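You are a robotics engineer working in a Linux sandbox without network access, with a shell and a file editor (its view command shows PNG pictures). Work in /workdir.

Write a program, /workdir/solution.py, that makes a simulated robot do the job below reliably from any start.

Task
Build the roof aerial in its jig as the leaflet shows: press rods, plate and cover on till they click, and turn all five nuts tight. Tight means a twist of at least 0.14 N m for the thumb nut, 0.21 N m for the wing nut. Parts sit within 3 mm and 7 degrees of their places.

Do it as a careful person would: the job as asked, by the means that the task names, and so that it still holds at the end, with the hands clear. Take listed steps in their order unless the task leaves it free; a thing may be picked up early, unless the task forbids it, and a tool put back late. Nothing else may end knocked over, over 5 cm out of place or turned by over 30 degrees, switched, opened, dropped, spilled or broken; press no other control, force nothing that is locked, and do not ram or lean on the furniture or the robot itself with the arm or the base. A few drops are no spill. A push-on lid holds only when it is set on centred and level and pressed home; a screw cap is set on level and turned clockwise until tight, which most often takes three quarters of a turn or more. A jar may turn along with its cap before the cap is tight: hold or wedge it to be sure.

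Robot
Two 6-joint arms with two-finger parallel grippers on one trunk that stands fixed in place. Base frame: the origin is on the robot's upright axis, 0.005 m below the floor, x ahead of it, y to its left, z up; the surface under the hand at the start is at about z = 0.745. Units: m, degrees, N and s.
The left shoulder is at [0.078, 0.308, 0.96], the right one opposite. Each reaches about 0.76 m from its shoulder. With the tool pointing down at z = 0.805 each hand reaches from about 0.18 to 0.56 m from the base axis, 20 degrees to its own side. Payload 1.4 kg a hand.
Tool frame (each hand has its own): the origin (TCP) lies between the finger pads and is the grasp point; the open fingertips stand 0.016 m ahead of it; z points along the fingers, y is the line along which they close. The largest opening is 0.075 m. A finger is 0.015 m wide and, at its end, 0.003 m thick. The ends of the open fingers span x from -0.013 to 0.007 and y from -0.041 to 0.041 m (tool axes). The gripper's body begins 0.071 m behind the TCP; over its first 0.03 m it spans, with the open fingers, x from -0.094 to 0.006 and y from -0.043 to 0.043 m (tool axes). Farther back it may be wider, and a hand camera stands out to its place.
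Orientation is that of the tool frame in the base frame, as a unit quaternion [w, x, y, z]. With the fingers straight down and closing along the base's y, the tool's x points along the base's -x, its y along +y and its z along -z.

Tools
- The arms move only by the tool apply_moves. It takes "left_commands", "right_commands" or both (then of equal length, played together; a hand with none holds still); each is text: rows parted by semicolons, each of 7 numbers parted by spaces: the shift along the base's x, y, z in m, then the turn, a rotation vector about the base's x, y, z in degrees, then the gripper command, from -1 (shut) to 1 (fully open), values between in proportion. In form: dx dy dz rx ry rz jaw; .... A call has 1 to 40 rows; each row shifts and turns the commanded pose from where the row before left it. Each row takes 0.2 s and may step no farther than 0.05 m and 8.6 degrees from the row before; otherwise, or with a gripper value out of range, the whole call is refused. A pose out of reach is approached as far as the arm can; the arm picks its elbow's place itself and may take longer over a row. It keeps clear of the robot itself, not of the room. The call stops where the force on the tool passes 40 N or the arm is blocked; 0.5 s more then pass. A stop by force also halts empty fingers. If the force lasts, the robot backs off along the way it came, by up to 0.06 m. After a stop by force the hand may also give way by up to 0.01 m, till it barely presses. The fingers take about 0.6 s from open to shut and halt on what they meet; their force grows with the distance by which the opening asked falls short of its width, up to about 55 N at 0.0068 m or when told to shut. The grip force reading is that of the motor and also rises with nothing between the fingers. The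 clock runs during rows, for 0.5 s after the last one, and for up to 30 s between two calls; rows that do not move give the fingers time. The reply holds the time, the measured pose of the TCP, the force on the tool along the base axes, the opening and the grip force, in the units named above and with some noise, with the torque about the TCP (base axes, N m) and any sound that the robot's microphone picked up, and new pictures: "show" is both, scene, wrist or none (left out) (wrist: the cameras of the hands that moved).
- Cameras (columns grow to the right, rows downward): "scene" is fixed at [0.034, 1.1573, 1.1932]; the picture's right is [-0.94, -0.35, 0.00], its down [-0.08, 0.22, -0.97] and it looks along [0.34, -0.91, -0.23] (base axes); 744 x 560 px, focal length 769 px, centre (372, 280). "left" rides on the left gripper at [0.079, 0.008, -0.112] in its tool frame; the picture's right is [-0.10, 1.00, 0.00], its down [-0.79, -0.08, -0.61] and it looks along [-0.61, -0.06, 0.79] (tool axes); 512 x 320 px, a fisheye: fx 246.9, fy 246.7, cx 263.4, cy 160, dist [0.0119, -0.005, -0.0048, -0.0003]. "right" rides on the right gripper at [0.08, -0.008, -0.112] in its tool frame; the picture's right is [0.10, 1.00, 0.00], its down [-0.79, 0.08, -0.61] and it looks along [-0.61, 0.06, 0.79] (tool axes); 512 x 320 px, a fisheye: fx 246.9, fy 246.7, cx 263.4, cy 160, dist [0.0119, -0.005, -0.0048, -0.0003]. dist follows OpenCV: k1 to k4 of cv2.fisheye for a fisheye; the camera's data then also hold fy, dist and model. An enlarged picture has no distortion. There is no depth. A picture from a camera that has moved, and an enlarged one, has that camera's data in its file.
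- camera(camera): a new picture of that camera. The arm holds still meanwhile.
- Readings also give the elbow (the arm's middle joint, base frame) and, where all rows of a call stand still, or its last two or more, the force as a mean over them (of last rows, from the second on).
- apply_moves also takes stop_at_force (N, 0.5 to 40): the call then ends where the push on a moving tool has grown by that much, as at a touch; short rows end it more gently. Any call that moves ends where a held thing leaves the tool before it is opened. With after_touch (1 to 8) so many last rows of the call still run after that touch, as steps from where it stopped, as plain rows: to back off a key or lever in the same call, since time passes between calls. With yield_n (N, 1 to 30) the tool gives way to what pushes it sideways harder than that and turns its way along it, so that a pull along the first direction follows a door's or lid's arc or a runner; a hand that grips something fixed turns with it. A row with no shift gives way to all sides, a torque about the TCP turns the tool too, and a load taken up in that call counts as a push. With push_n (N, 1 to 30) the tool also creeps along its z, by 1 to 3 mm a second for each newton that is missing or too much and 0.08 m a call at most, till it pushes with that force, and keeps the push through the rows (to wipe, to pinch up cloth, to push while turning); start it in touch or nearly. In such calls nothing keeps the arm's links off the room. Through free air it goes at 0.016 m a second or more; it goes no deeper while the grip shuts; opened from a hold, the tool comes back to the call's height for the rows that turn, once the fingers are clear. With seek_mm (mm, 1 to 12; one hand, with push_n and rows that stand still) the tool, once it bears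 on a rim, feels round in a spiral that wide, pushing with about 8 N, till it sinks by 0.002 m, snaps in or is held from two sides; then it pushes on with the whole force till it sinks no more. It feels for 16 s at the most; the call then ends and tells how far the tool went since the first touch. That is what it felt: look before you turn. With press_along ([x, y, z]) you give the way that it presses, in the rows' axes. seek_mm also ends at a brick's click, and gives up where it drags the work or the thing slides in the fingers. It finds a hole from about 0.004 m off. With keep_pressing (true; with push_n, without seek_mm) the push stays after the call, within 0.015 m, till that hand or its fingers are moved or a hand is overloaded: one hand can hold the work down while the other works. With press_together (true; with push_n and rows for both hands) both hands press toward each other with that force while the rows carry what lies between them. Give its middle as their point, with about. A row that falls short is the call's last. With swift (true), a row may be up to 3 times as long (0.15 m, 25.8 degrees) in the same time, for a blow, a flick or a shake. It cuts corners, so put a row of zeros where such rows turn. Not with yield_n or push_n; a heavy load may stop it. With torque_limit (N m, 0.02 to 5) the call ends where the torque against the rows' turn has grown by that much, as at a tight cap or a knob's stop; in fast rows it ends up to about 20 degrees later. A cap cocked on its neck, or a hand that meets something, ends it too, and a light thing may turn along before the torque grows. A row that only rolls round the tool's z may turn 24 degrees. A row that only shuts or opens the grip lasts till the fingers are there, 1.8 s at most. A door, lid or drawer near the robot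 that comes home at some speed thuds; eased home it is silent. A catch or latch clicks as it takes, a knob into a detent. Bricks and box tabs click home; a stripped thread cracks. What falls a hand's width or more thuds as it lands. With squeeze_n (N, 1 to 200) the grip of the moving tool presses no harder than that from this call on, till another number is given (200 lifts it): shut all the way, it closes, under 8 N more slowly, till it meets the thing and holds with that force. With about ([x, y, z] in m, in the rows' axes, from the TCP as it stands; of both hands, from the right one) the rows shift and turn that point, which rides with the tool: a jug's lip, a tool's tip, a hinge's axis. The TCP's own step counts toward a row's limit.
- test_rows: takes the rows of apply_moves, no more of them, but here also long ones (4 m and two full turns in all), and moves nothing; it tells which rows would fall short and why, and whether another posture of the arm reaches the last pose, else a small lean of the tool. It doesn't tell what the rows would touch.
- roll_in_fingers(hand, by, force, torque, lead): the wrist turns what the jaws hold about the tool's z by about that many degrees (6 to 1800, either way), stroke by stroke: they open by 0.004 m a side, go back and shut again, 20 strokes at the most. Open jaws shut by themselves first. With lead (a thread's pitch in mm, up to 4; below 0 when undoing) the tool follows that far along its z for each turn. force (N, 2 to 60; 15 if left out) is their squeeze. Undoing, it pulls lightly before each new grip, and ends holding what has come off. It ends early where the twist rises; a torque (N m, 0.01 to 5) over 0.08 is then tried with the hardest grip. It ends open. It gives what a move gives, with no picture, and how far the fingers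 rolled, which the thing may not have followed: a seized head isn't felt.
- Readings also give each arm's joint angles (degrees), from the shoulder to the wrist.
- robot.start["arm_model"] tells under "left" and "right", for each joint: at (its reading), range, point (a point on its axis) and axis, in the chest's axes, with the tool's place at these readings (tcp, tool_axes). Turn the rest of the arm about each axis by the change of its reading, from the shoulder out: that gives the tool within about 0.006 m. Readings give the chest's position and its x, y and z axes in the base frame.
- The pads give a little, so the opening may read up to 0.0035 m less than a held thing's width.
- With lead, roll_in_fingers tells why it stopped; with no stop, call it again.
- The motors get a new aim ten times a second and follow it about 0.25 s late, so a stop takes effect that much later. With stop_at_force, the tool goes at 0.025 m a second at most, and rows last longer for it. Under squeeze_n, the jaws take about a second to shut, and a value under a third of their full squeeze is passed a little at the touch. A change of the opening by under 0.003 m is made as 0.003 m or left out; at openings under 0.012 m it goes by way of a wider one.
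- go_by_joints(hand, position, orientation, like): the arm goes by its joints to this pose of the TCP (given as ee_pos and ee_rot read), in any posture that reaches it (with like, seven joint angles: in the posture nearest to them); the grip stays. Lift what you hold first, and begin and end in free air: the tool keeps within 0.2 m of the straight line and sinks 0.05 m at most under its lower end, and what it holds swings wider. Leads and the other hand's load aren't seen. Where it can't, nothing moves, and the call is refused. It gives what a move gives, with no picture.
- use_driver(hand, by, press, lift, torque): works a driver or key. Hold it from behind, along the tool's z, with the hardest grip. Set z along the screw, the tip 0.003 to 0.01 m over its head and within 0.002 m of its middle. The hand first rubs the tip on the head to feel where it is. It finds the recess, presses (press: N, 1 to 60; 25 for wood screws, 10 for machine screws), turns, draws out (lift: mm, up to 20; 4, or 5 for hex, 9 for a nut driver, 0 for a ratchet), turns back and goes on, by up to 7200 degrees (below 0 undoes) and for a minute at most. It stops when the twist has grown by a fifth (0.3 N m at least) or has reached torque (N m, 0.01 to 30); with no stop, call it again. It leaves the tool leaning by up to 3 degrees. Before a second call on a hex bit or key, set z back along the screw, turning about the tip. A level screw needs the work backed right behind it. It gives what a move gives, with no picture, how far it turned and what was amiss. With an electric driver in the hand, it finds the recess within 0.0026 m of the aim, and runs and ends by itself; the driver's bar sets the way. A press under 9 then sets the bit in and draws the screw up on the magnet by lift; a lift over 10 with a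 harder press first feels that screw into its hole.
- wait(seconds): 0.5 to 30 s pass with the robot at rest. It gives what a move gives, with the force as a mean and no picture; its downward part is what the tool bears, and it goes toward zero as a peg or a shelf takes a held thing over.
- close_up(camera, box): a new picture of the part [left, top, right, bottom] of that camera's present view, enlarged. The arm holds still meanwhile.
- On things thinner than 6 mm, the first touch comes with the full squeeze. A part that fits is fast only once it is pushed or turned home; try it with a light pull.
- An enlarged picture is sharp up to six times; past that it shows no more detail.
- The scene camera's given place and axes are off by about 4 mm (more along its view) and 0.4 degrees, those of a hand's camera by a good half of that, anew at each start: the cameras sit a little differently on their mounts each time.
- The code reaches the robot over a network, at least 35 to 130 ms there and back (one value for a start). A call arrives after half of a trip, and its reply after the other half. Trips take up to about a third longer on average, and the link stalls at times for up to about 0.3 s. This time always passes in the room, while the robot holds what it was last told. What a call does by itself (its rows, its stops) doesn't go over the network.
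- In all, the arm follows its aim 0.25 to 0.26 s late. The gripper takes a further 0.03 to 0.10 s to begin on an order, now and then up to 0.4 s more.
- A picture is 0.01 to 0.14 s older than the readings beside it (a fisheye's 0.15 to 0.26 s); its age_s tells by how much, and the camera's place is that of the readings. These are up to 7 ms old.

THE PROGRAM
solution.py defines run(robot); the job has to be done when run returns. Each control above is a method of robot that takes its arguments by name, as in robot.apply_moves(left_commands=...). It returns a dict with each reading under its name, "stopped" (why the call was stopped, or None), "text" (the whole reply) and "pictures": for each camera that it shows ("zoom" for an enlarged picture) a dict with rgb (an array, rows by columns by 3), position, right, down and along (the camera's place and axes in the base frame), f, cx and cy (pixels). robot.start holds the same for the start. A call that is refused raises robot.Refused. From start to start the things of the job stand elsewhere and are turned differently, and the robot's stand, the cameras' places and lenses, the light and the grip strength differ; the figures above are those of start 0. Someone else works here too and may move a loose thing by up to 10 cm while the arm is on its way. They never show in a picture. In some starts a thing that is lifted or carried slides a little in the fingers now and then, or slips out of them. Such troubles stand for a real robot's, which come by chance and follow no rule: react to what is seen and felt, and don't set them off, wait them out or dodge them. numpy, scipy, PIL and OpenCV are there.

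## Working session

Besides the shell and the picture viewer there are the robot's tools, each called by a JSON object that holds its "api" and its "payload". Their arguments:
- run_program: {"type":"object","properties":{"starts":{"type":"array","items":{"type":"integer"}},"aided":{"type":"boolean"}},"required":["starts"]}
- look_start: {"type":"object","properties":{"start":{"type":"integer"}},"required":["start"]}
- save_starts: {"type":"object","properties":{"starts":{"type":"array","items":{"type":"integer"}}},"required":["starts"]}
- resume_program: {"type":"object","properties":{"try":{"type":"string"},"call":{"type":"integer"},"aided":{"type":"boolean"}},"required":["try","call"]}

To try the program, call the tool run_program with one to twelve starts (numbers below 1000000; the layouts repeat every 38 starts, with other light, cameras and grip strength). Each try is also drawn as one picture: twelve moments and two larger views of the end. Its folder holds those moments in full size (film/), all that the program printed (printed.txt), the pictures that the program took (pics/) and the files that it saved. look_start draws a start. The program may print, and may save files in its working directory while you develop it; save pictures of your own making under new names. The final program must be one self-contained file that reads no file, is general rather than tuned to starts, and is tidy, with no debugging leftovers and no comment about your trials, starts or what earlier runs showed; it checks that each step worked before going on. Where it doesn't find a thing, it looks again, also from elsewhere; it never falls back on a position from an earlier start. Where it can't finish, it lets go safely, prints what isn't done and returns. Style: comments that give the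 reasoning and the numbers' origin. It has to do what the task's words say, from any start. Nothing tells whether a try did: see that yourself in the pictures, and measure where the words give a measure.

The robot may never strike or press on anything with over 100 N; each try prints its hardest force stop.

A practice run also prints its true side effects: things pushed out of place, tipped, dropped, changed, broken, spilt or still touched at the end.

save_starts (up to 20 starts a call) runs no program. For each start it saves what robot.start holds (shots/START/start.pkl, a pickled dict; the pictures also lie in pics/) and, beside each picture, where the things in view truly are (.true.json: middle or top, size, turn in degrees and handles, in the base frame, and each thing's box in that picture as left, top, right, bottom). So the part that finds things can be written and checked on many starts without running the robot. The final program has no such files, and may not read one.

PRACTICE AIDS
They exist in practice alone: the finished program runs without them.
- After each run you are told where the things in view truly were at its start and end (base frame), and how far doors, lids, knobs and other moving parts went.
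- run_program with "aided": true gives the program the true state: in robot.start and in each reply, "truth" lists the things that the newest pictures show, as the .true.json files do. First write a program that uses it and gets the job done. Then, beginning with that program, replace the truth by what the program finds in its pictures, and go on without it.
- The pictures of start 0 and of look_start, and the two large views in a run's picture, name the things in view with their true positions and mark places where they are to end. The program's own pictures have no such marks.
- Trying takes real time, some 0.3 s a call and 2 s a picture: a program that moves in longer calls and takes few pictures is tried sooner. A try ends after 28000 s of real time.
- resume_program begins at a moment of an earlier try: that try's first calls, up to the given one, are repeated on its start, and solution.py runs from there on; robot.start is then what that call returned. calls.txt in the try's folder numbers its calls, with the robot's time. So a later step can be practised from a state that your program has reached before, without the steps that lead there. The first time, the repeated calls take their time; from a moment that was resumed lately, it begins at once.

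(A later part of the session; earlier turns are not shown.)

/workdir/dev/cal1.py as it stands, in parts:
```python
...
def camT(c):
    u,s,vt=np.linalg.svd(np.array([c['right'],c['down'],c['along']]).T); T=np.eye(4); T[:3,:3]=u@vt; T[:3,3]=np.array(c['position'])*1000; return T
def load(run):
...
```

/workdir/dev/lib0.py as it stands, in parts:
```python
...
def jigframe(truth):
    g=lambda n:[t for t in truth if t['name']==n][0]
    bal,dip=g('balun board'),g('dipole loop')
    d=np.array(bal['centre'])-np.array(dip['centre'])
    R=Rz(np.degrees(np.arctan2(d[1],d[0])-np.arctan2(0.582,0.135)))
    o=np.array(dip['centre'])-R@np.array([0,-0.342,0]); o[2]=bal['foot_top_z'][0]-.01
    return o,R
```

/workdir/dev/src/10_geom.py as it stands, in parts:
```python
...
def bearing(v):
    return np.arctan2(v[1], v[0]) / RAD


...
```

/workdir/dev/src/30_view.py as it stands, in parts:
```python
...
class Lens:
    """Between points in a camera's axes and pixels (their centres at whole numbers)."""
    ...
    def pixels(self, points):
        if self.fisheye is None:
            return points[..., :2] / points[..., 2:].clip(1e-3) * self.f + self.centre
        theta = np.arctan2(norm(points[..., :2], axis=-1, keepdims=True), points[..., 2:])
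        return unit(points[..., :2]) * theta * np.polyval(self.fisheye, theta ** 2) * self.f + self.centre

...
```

```bash
cd /workdir/dev; cat > leaf.py <<'E'
from cal1 import *
ims=[]
for s in(0,1,2,3,5,6,7,8,9):
    st=pickle.load(open(f'../shots/{s}/start.pkl','rb')); import json
    tr=[t for f in glob.glob(f'../shots/{s}/pics/*.true.json') for t in json.load(open(f))['things']]
    o,RJ=lib0.jigframe(tr); J=np.eye(4); J[:3,:3]=RJ; J[:3,3]=o*1000
    c=st['pictures']['scene']; L=Lens(c); im=np.ascontiguousarray(c['rgb'][...,::-1])
    P=np.array([(195,-195,0),(195,225,0),(300,225,225),(300,-195,225)],float)
    cv2.polylines(im,[L.pixels(at(inv(camT(c))@J,P)).astype(np.int32)],True,(255,0,255))
    P=np.array([(160,-430,860),(160,430,860),(160,430,780),(160,430,860),(-100,430,860)],float)
    cv2.polylines(im,[L.pixels(at(inv(camT(c)),P)).astype(np.int32)],False,(0,0,255))
    ims.append(cv2.resize(im,None,fx=.7,fy=.7,interpolation=cv2.INTER_AREA))
cv2.imwrite('a.png',np.vstack([np.hstack(ims[i:i+3]) for i in(0,3,6)]))
E
python3 leaf.py
```

```text
(no output)
```

View /workdir/dev/a.png

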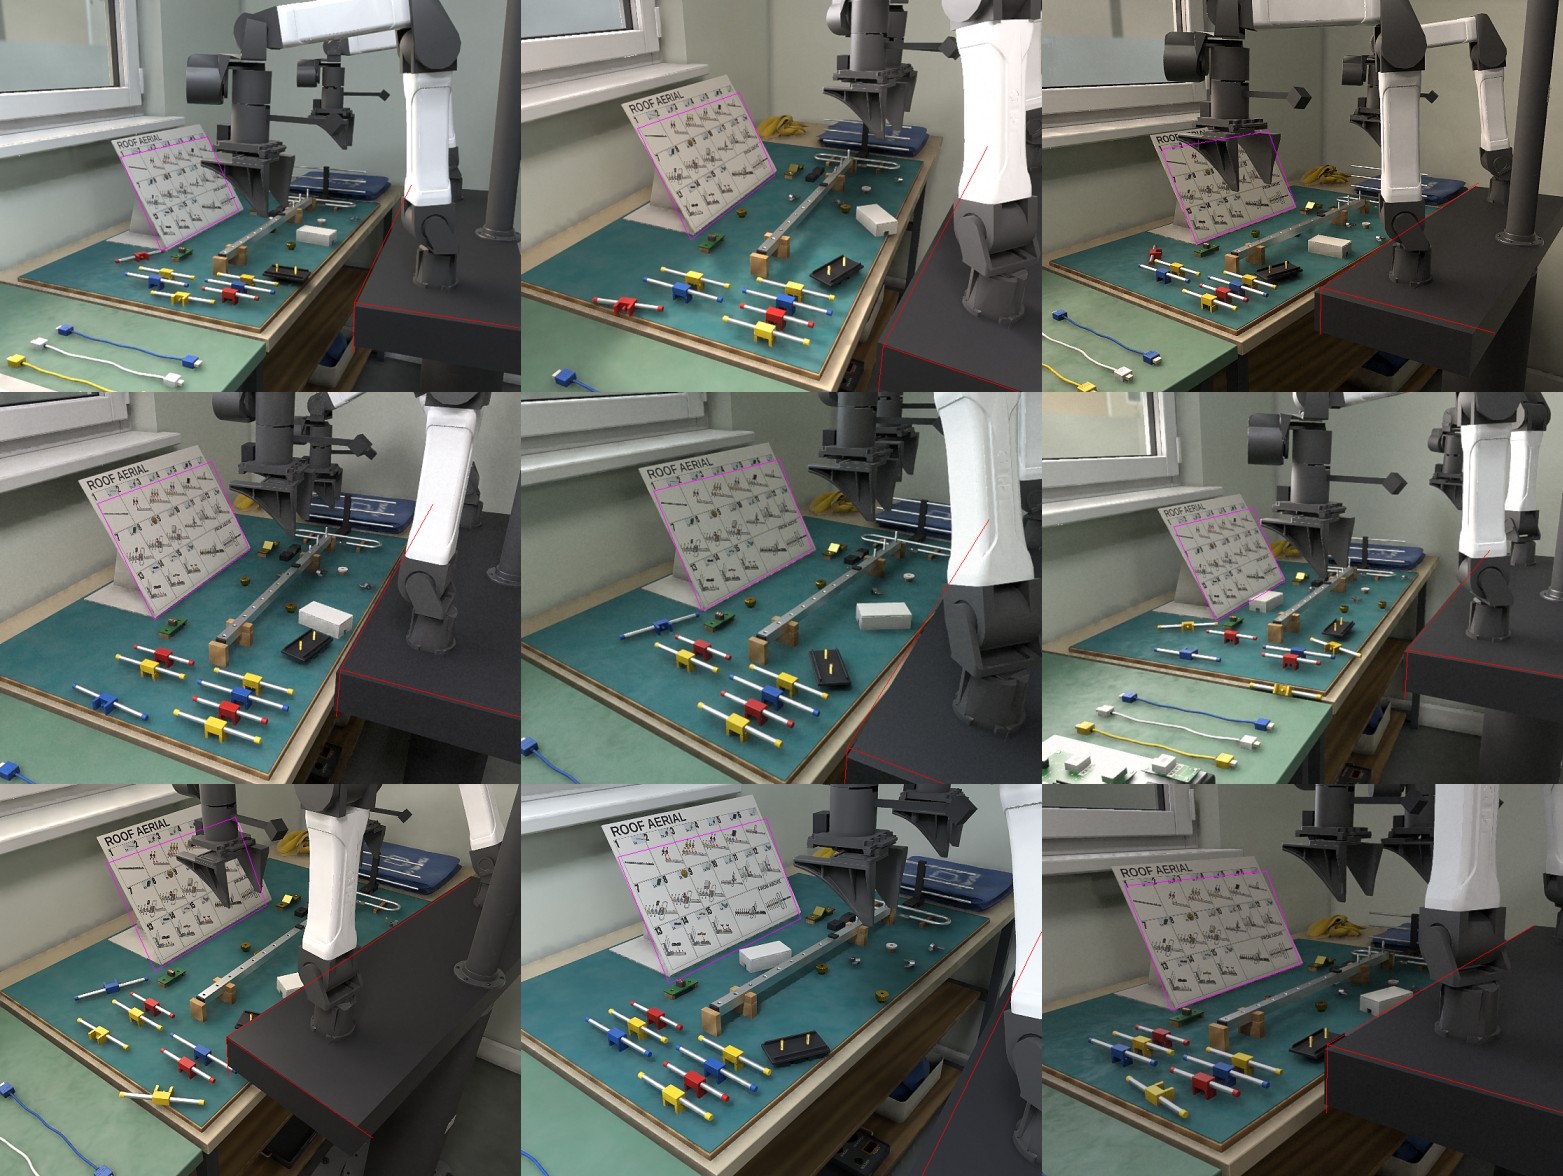

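{"api": "save_starts", "payload": {"starts": [38,44,45]}}

```text
shots/38: start.pkl, pics/000_scene.true.json, pics/000_right.true.json, pics/000_left.true.json
shots/44: start.pkl, pics/000_scene.true.json, pics/000_right.true.json, pics/000_left.true.json
shots/45: start.pkl, pics/000_scene.true.json, pics/000_right.true.json, pics/000_left.true.json
```

```bash
cd /workdir/dev; cat > lay3.py <<'E'
from cal1 import *
import json
for s in map(int,sys.argv[1:]):
    tr={(t['name'],tuple(t['centre'])):t for f in glob.glob(f'../shots/{s}/pics/*.true.json') for t in json.load(open(f))['things']}.values()
    o,RJ=lib0.jigframe(tr)
    print(s,(o*1000).round(),round(bearing(RJ[:,0])),[(t['name'][:5],*((t['centre']-o)@RJ*1000).round().astype(int).tolist(),round(t['yaw']-bearing(RJ[:,0])),t['tilt']) for t in tr if t['tilt']!=0 or 'thumb' in t['name']])
E
python3 lay3.py 0 38 6 44 7 45 1 2 3 4 5 8 9 10 11 12 13 14 15 16 17 18 19
```

```text
0 [ 487. -136.  757.] -4 [('short', 215, 292, 8, -32, 90), ('mediu', 2, 454, 8, -89, 90), ('thumb', 20, -30, 8, -73, 0), ('thumb', -79, 79, 8, -104, 0)]
38 [ 487. -136.  751.] -4 [('short', 215, 292, 8, -32, 90), ('mediu', 2, 454, 8, -89, 90), ('thumb', -79, 79, 8, -104, 0)]
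6 [530. -79. 742.] 5 [('mediu', -134, 307, 8, -117, 90), ('mediu', 221, 301, 8, -63, 90), ('mediu', -108, 505, -2, -90, 122), ('long ', 128, 441, 8, 86, 90), ('thumb', -77, 41, 8, -72, 0), ('thumb', -159, -31, 8, 79, 0)]
44 [ 301. -221.  746.] -40 [('mediu', -135, 306, 8, -116, 90), ('mediu', 220, 301, 8, -62, 90), ('mediu', -106, 502, 2, 72, 74), ('long ', 127, 441, 8, 86, 90), ('thumb', -77, 41, 8, -72, 0), ('thumb', -159, -31, 8, 79, 0)]
7 [359.  67. 760.] 7 [('mediu', 105, 450, 8, -92, 90), ('mediu', -93, 479, 8, 97, 90), ('long ', 212, 339, 8, 151, 90), ('thumb', 84, 49, 8, -27, 0), ('thumb', 36, 60, 8, 48, 0)]
45 [477. -69. 745.] 7 [('mediu', 104, 451, 8, -92, 90), ('mediu', -93, 479, 8, 97, 90), ('long ', 211, 340, 8, 151, 90), ('thumb', 84, 49, 8, -27, 0)]
1 [469. -62. 749.] 5 [('short', 149, 479, 8, -81, 90), ('thumb', 145, 95, 8, -150, 0), ('thumb', -65, -19, 8, 156, 0)]
2 [472. -44. 758.] -2 [('short', 213, 328, 8, 42, 90), ('thumb', 119, 80, 8, -139, 0)]
3 [386.  64. 761.] 0 [('long ', 98, 472, 8, -98, 90), ('thumb', -39, 73, 8, 29, 0), ('thumb', 104, -1, 8, -115, 0)]
4 [ 365. -113.  746.] -4 [('long ', 138, 459, 8, 68, 90), ('thumb', 23, -35, 8, 89, 0), ('thumb', 62, 32, 8, -165, 0)]
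5 [ 386. -105.  746.] -5 [('long ', 207, 316, 8, -24, 90), ('thumb', 62, -10, 8, -54, 0), ('thumb', 135, 147, 8, -143, 0)]
8 [ 522. -102.  747.] -6 [('thumb', -165, 41, 8, -92, 0), ('thumb', -22, 19, 8, 24, 0)]
9 [444.  20. 746.] 1 [('mediu', -46, 456, 8, 77, 90), ('thumb', 70, 83, 8, -92, 0), ('thumb', -34, 59, 8, -164, 0)]
10 [415. -85. 759.] 4 [('mediu', -130, 507, -1, 62, 85), ('long ', 73, 500, 2, 89, 69), ('thumb', -58, 16, 8, 91, 0), ('thumb', -97, 5, 8, -142, 0)]
11 [398.  -4. 759.] -3 [('mediu', 209, 335, 8, -27, 90), ('mediu', -53, 516, -2, -72, 85), ('long ', -181, 387, 8, 178, 90), ('thumb', 129, -33, 8, 131, 0)]
12 [433.  83. 746.] 4 [('short', 68, 457, 8, 83, 90), ('long ', 216, 341, 8, -159, 90), ('thumb', 120, 51, 8, 93, 0)]
13 [406. -83. 745.] -2 [('short', 80, 498, 4, 90, 81), ('mediu', -131, 456, 8, -90, 90), ('long ', 210, 345, 8, 0, 90), ('thumb', 106, 83, 8, 176, 0), ('thumb', 24, 43, 8, 12, 0)]
14 [379.  81. 761.] 2 [('short', 184, 297, 8, -175, 90), ('long ', 152, 499, 1, 90, 62), ('thumb', 135, 154, 8, -90, 0), ('thumb', 30, 19, 8, -7, 0)]
15 [509.  23. 762.] -1 [('short', 61, 474, 8, 46, 90), ('short', 203, 293, 8, 36, 90), ('mediu', -127, 481, 8, -10, 90), ('thumb', -40, -4, 8, -177, 0)]
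16 [407. -33. 754.] 6 [('short', 203, 307, 8, -23, 90), ('thumb', -65, 48, 8, -38, 0), ('thumb', 62, 65, 8, -48, 0)]
17 [389. -96. 755.] -1 [('mediu', 171, 462, 8, -95, 90), ('mediu', -49, 464, 8, 98, 90), ('long ', -127, 338, 8, -133, 90), ('thumb', 135, 154, 8, -90, 0), ('thumb', -28, 53, 8, 177, 0)]
18 [521.  13. 751.] -4 [('long ', -59, 497, -1, 90, 140), ('long ', 156, 479, 8, 107, 90), ('thumb', 135, 55, 8, -42, 0), ('thumb', 138, 129, 8, -127, 0)]
19 [477.   6. 752.] 5 [('short', 204, 315, 8, -178, 90), ('mediu', 58, 479, 8, 69, 90), ('thumb', -93, 191, 8, -172, 0), ('thumb', -50, 78, 8, -136, 0)]
```

{"api": "save_starts", "payload": {"starts": [39,40,41,42,43,46,47,48,49,50,51,52,53,54,55,56,57,82,120,158]}}

```text
shots/39: start.pkl, pics/000_scene.true.json, pics/000_right.true.json, pics/000_left.true.json
shots/40: start.pkl, pics/000_scene.true.json, pics/000_right.true.json, pics/000_left.true.json
shots/41: start.pkl, pics/000_scene.true.json, pics/000_right.true.json, pics/000_left.true.json
shots/42: start.pkl, pics/000_scene.true.json, pics/000_right.true.json, pics/000_left.true.json
shots/43: start.pkl, pics/000_scene.true.json, pics/000_right.true.json, pics/000_left.true.json
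shots/46: start.pkl, pics/000_scene.true.json, pics/000_right.true.json, pics/000_left.true.json
shots/47: start.pkl, pics/000_scene.true.json, pics/000_right.true.json, pics/000_left.true.json
shots/48: start.pkl, pics/000_scene.true.json, pics/000_right.true.json, pics/000_left.true.json
shots/49: start.pkl, pics/000_scene.true.json, pics/000_right.true.json, pics/000_left.true.json
shots/50: start.pkl, pics/000_scene.true.json, pics/000_right.true.json, pics/000_left.true.json
shots/51: start.pkl, pics/000_scene.true.json, pics/000_right.true.json, pics/000_left.true.json
shots/52: start.pkl, pics/000_scene.true.json, pics/000_right.true.json, pics/000_left.true.json
shots/53: start.pkl, pics/000_scene.true.json, pics/000_right.true.json, pics/000_left.true.json
shots/54: start.pkl, pics/000_scene.true.json, pics/000_right.true.json, pics/000_left.true.json
shots/55: start.pkl, pics/000_scene.true.json, pics/000_right.true.json, pics/000_left.true.json
shots/56: start.pkl, pics/000_scene.true.json, pics/000_right.true.json, pics/000_left.true.json
shots/57: start.pkl, pics/000_scene.true.json, pics/000_right.true.json, pics/000_left.true.json
shots/82: start.pkl, pics/000_scene.true.json, pics/000_right.true.json, pics/000_left.true.json
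shots/120: start.pkl, pics/000_scene.true.json, pics/000_right.true.json, pics/000_left.true.json
shots/158: start.pkl, pics/000_scene.true.json, pics/000_right.true.json, pics/000_left.true.json
```

{"api": "save_starts", "payload": {"starts": [380000,380001,380002,380003,380004,380005,380006,380007,380008,380009,380010,380011,380012,380013,380014,380015,380016,380017,380018,380019]}}

```text
shots/380000: start.pkl, pics/000_scene.true.json, pics/000_right.true.json, pics/000_left.true.json
shots/380001: start.pkl, pics/000_scene.true.json, pics/000_right.true.json, pics/000_left.true.json
shots/380002: start.pkl, pics/000_scene.true.json, pics/000_right.true.json, pics/000_left.true.json
shots/380003: start.pkl, pics/000_scene.true.json, pics/000_right.true.json, pics/000_left.true.json
shots/380004: start.pkl, pics/000_scene.true.json, pics/000_right.true.json, pics/000_left.true.json
shots/380005: start.pkl, pics/000_scene.true.json, pics/000_right.true.json, pics/000_left.true.json
shots/380006: start.pkl, pics/000_scene.true.json, pics/000_right.true.json, pics/000_left.true.json
shots/380007: start.pkl, pics/000_scene.true.json, pics/000_right.true.json, pics/000_left.true.json
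shots/380008: start.pkl, pics/000_scene.true.json, pics/000_right.true.json, pics/000_left.true.json
shots/380009: start.pkl, pics/000_scene.true.json, pics/000_right.true.json, pics/000_left.true.json
shots/380010: start.pkl, pics/000_scene.true.json, pics/000_right.true.json, pics/000_left.true.json
shots/380011: start.pkl, pics/000_scene.true.json, pics/000_right.true.json, pics/000_left.true.json
shots/380012: start.pkl, pics/000_scene.true.json, pics/000_right.true.json, pics/000_left.true.json
shots/380013: start.pkl, pics/000_scene.true.json, pics/000_right.true.json, pics/000_left.true.json
shots/380014: start.pkl, pics/000_scene.true.json, pics/000_right.true.json, pics/000_left.true.json
shots/380015: start.pkl, pics/000_scene.true.json, pics/000_right.true.json, pics/000_left.true.json
shots/380016: start.pkl, pics/000_scene.true.json, pics/000_right.true.json, pics/000_left.true.json
shots/380017: start.pkl, pics/000_scene.true.json, pics/000_right.true.json, pics/000_left.true.json
shots/380018: start.pkl, pics/000_scene.true.json, pics/000_right.true.json, pics/000_left.true.json
shots/380019: start.pkl, pics/000_scene.true.json, pics/000_right.true.json, pics/000_left.true.json
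```

```bash
cd /workdir/dev; python3 lay3.py 39 40 41 42 43 46 47 48 49 50 51 52 53 54 55 56 57 82 120 158 $(seq 380000 380019) | cut -c1-150
```

```text
39 [469. -62. 761.] 5 [('short', 149, 479, 8, -81, 90), ('thumb', 145, 95, 8, -150, 0), ('thumb', -65, -19, 8, 156, 0)]
40 [472. -44. 759.] -2 [('short', 213, 328, 8, 42, 90), ('thumb', 119, 80, 8, -139, 0)]
41 [387.  64. 748.] 0 [('long ', 97, 472, 8, -98, 90), ('thumb', -40, 72, 8, 29, 0), ('thumb', 103, 0, 8, -115, 0)]
42 [ 465. -120.  743.] -4 [('long ', 138, 459, 8, 68, 90), ('thumb', 62, 32, 8, -165, 0)]
43 [ 386. -105.  758.] -5 [('long ', 207, 316, 8, -24, 90), ('thumb', 62, -10, 8, -54, 0), ('thumb', 135, 147, 8, -143, 0)]
46 [ 522. -102.  761.] -6 [('thumb', -165, 41, 8, -92, 0), ('thumb', -22, 19, 8, 24, 0)]
47 [444.  20. 755.] 1 [('mediu', -46, 456, 8, 77, 90), ('thumb', 70, 83, 8, -92, 0), ('thumb', -34, 59, 8, -164, 0)]
48 [415. -85. 761.] 4 [('mediu', -130, 507, -1, 62, 85), ('long ', 73, 500, 2, 89, 69), ('thumb', -58, 16, 8, 91, 0), ('thumb', -97, 5, 8, -142, 0)]
49 [451.  42. 743.] -3 [('mediu', 209, 336, 8, -27, 90), ('mediu', -53, 517, -1, -72, 85), ('long ', -182, 387, 8, 178, 90), ('thumb', 129, -32, 8, 13
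50 [433.  83. 760.] 4 [('short', 68, 457, 8, 83, 90), ('long ', 216, 341, 8, -159, 90), ('thumb', 120, 51, 8, 93, 0), ('thumb', 24, -1, 8, -138, 0)]
51 [406. -83. 750.] -2 [('short', 80, 498, 4, 90, 81), ('mediu', -131, 456, 8, -90, 90), ('long ', 210, 345, 8, 0, 90), ('thumb', 106, 83, 8, 176, 0),
52 [379.  81. 752.] 2 [('short', 184, 297, 8, -175, 90), ('long ', 151, 499, 1, 90, 62), ('thumb', 135, 155, 8, -90, 0), ('thumb', 30, 19, 8, -7, 0)]
53 [509.  23. 755.] -1 [('short', 61, 474, 8, 46, 90), ('short', 203, 293, 8, 36, 90), ('mediu', -127, 481, 8, -10, 90), ('thumb', -40, -4, 8, -177, 0
54 [352.  11. 761.] 6 [('short', 203, 307, 8, -23, 90), ('thumb', -65, 48, 8, -38, 0), ('thumb', 62, 66, 8, -48, 0)]
55 [389. -96. 753.] -1 [('mediu', 171, 462, 8, -95, 90), ('mediu', -49, 464, 8, 98, 90), ('long ', -127, 338, 8, -133, 90), ('thumb', 135, 154, 8, -90
56 [521.  13. 759.] -4 [('long ', -59, 497, -1, 90, 140), ('long ', 156, 479, 8, 107, 90), ('thumb', 135, 55, 8, -42, 0), ('thumb', 138, 129, 8, -127,
57 [477.   6. 744.] 5 [('short', 204, 315, 8, -178, 90), ('mediu', 58, 479, 8, 69, 90), ('thumb', -93, 191, 8, -172, 0), ('thumb', -50, 78, 8, -136, 0
82 [430. -87. 757.] 5 [('mediu', -134, 306, 8, -117, 90), ('mediu', 220, 301, 8, -63, 90), ('mediu', -107, 504, -2, -90, 122), ('long ', 128, 441, 8, 
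120 [430. -87. 756.] 5 [('mediu', -134, 306, 8, -117, 90), ('mediu', 220, 301, 8, -63, 90), ('mediu', -107, 504, -2, -90, 122), ('long ', 128, 441, 8,
158 [430. -87. 759.] 5 [('mediu', -134, 306, 8, -117, 90), ('mediu', 220, 301, 8, -63, 90), ('mediu', -107, 504, -3, -90, 122), ('long ', 128, 441, 8,
380000 [ 487. -136.  755.] -4 [('short', 215, 292, 8, -32, 90), ('mediu', 2, 454, 8, -89, 90), ('thumb', 20, -30, 8, -73, 0), ('thumb', -79, 79, 8, -1
380001 [469. -62. 756.] 5 [('short', 149, 479, 8, -81, 90), ('thumb', 145, 95, 8, -150, 0), ('thumb', -65, -19, 8, 156, 0)]
380002 [472. -44. 747.] -2 [('short', 213, 328, 8, 42, 90), ('thumb', 119, 80, 8, -139, 0)]
380003 [387.  64. 759.] 0 [('long ', 97, 472, 8, -98, 90), ('thumb', -40, 72, 8, 29, 0), ('thumb', 103, 0, 8, -115, 0)]
380004 [ 365. -113.  745.] -4 [('long ', 138, 459, 8, 68, 90), ('thumb', 23, -35, 8, 89, 0), ('thumb', 62, 32, 8, -165, 0)]
380005 [ 386. -105.  752.] -5 [('long ', 207, 316, 8, -24, 90), ('thumb', 62, -10, 8, -54, 0), ('thumb', 135, 147, 8, -143, 0)]
380006 [430. -87. 757.] 5 [('mediu', -134, 306, 8, -117, 90), ('mediu', 220, 301, 8, -63, 90), ('mediu', -107, 504, -3, -90, 122), ('long ', 128, 441,
380007 [359.  67. 758.] 7 [('mediu', 105, 450, 8, -92, 90), ('mediu', -92, 479, 8, 97, 90), ('long ', 212, 339, 8, 151, 90), ('thumb', 84, 49, 8, -27,
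380008 [ 522. -102.  751.] -6 [('thumb', -165, 41, 8, -92, 0), ('thumb', -22, 19, 8, 24, 0)]
380009 [444.  20. 751.] 1 [('mediu', -46, 456, 8, 77, 90), ('thumb', 70, 83, 8, -92, 0), ('thumb', -34, 59, 8, -164, 0)]
380010 [415. -85. 752.] 4 [('mediu', -130, 507, -1, 62, 85), ('long ', 73, 500, 3, 89, 69), ('thumb', -58, 16, 8, 91, 0), ('thumb', -97, 5, 8, -142, 0
380011 [398.  -5. 758.] -3 [('mediu', 209, 336, 8, -27, 90), ('mediu', -53, 517, -1, -72, 85), ('long ', -181, 388, 8, 178, 90), ('thumb', 129, -32, 8
380012 [433.  83. 755.] 4 [('short', 68, 457, 8, 83, 90), ('long ', 216, 341, 8, -159, 90), ('thumb', 120, 51, 8, 93, 0)]
380013 [406. -83. 754.] -2 [('short', 80, 498, 5, 90, 81), ('mediu', -131, 456, 8, -90, 90), ('long ', 210, 345, 8, 0, 90), ('thumb', 106, 83, 8, 176,
380014 [379.  81. 760.] 2 [('short', 184, 297, 8, -175, 90), ('long ', 152, 499, 1, 90, 62), ('thumb', 135, 154, 8, -90, 0), ('thumb', 30, 19, 8, -7, 
380015 [509.  23. 762.] -1 [('short', 61, 474, 8, 46, 90), ('short', 203, 293, 8, 36, 90), ('mediu', -127, 481, 8, -10, 90), ('thumb', -40, -4, 8, -17
380016 [407. -33. 756.] 6 [('short', 203, 307, 8, -23, 90), ('thumb', -65, 48, 8, -38, 0), ('thumb', 62, 65, 8, -48, 0)]
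380017 [389. -96. 746.] -1 [('mediu', 171, 462, 8, -95, 90), ('mediu', -49, 464, 8, 98, 90), ('long ', -127, 338, 8, -133, 90), ('thumb', 135, 154, 8,
380018 [521.  13. 760.] -4 [('long ', -59, 497, -2, 90, 140), ('long ', 156, 479, 8, 107, 90), ('thumb', 135, 55, 8, -42, 0), ('thumb', 138, 129, 8, -
380019 [477.   6. 760.] 5 [('short', 204, 315, 8, -178, 90), ('mediu', 58, 479, 8, 69, 90), ('thumb', -93, 191, 8, -172, 0), ('thumb', -50, 78, 8, -13
```

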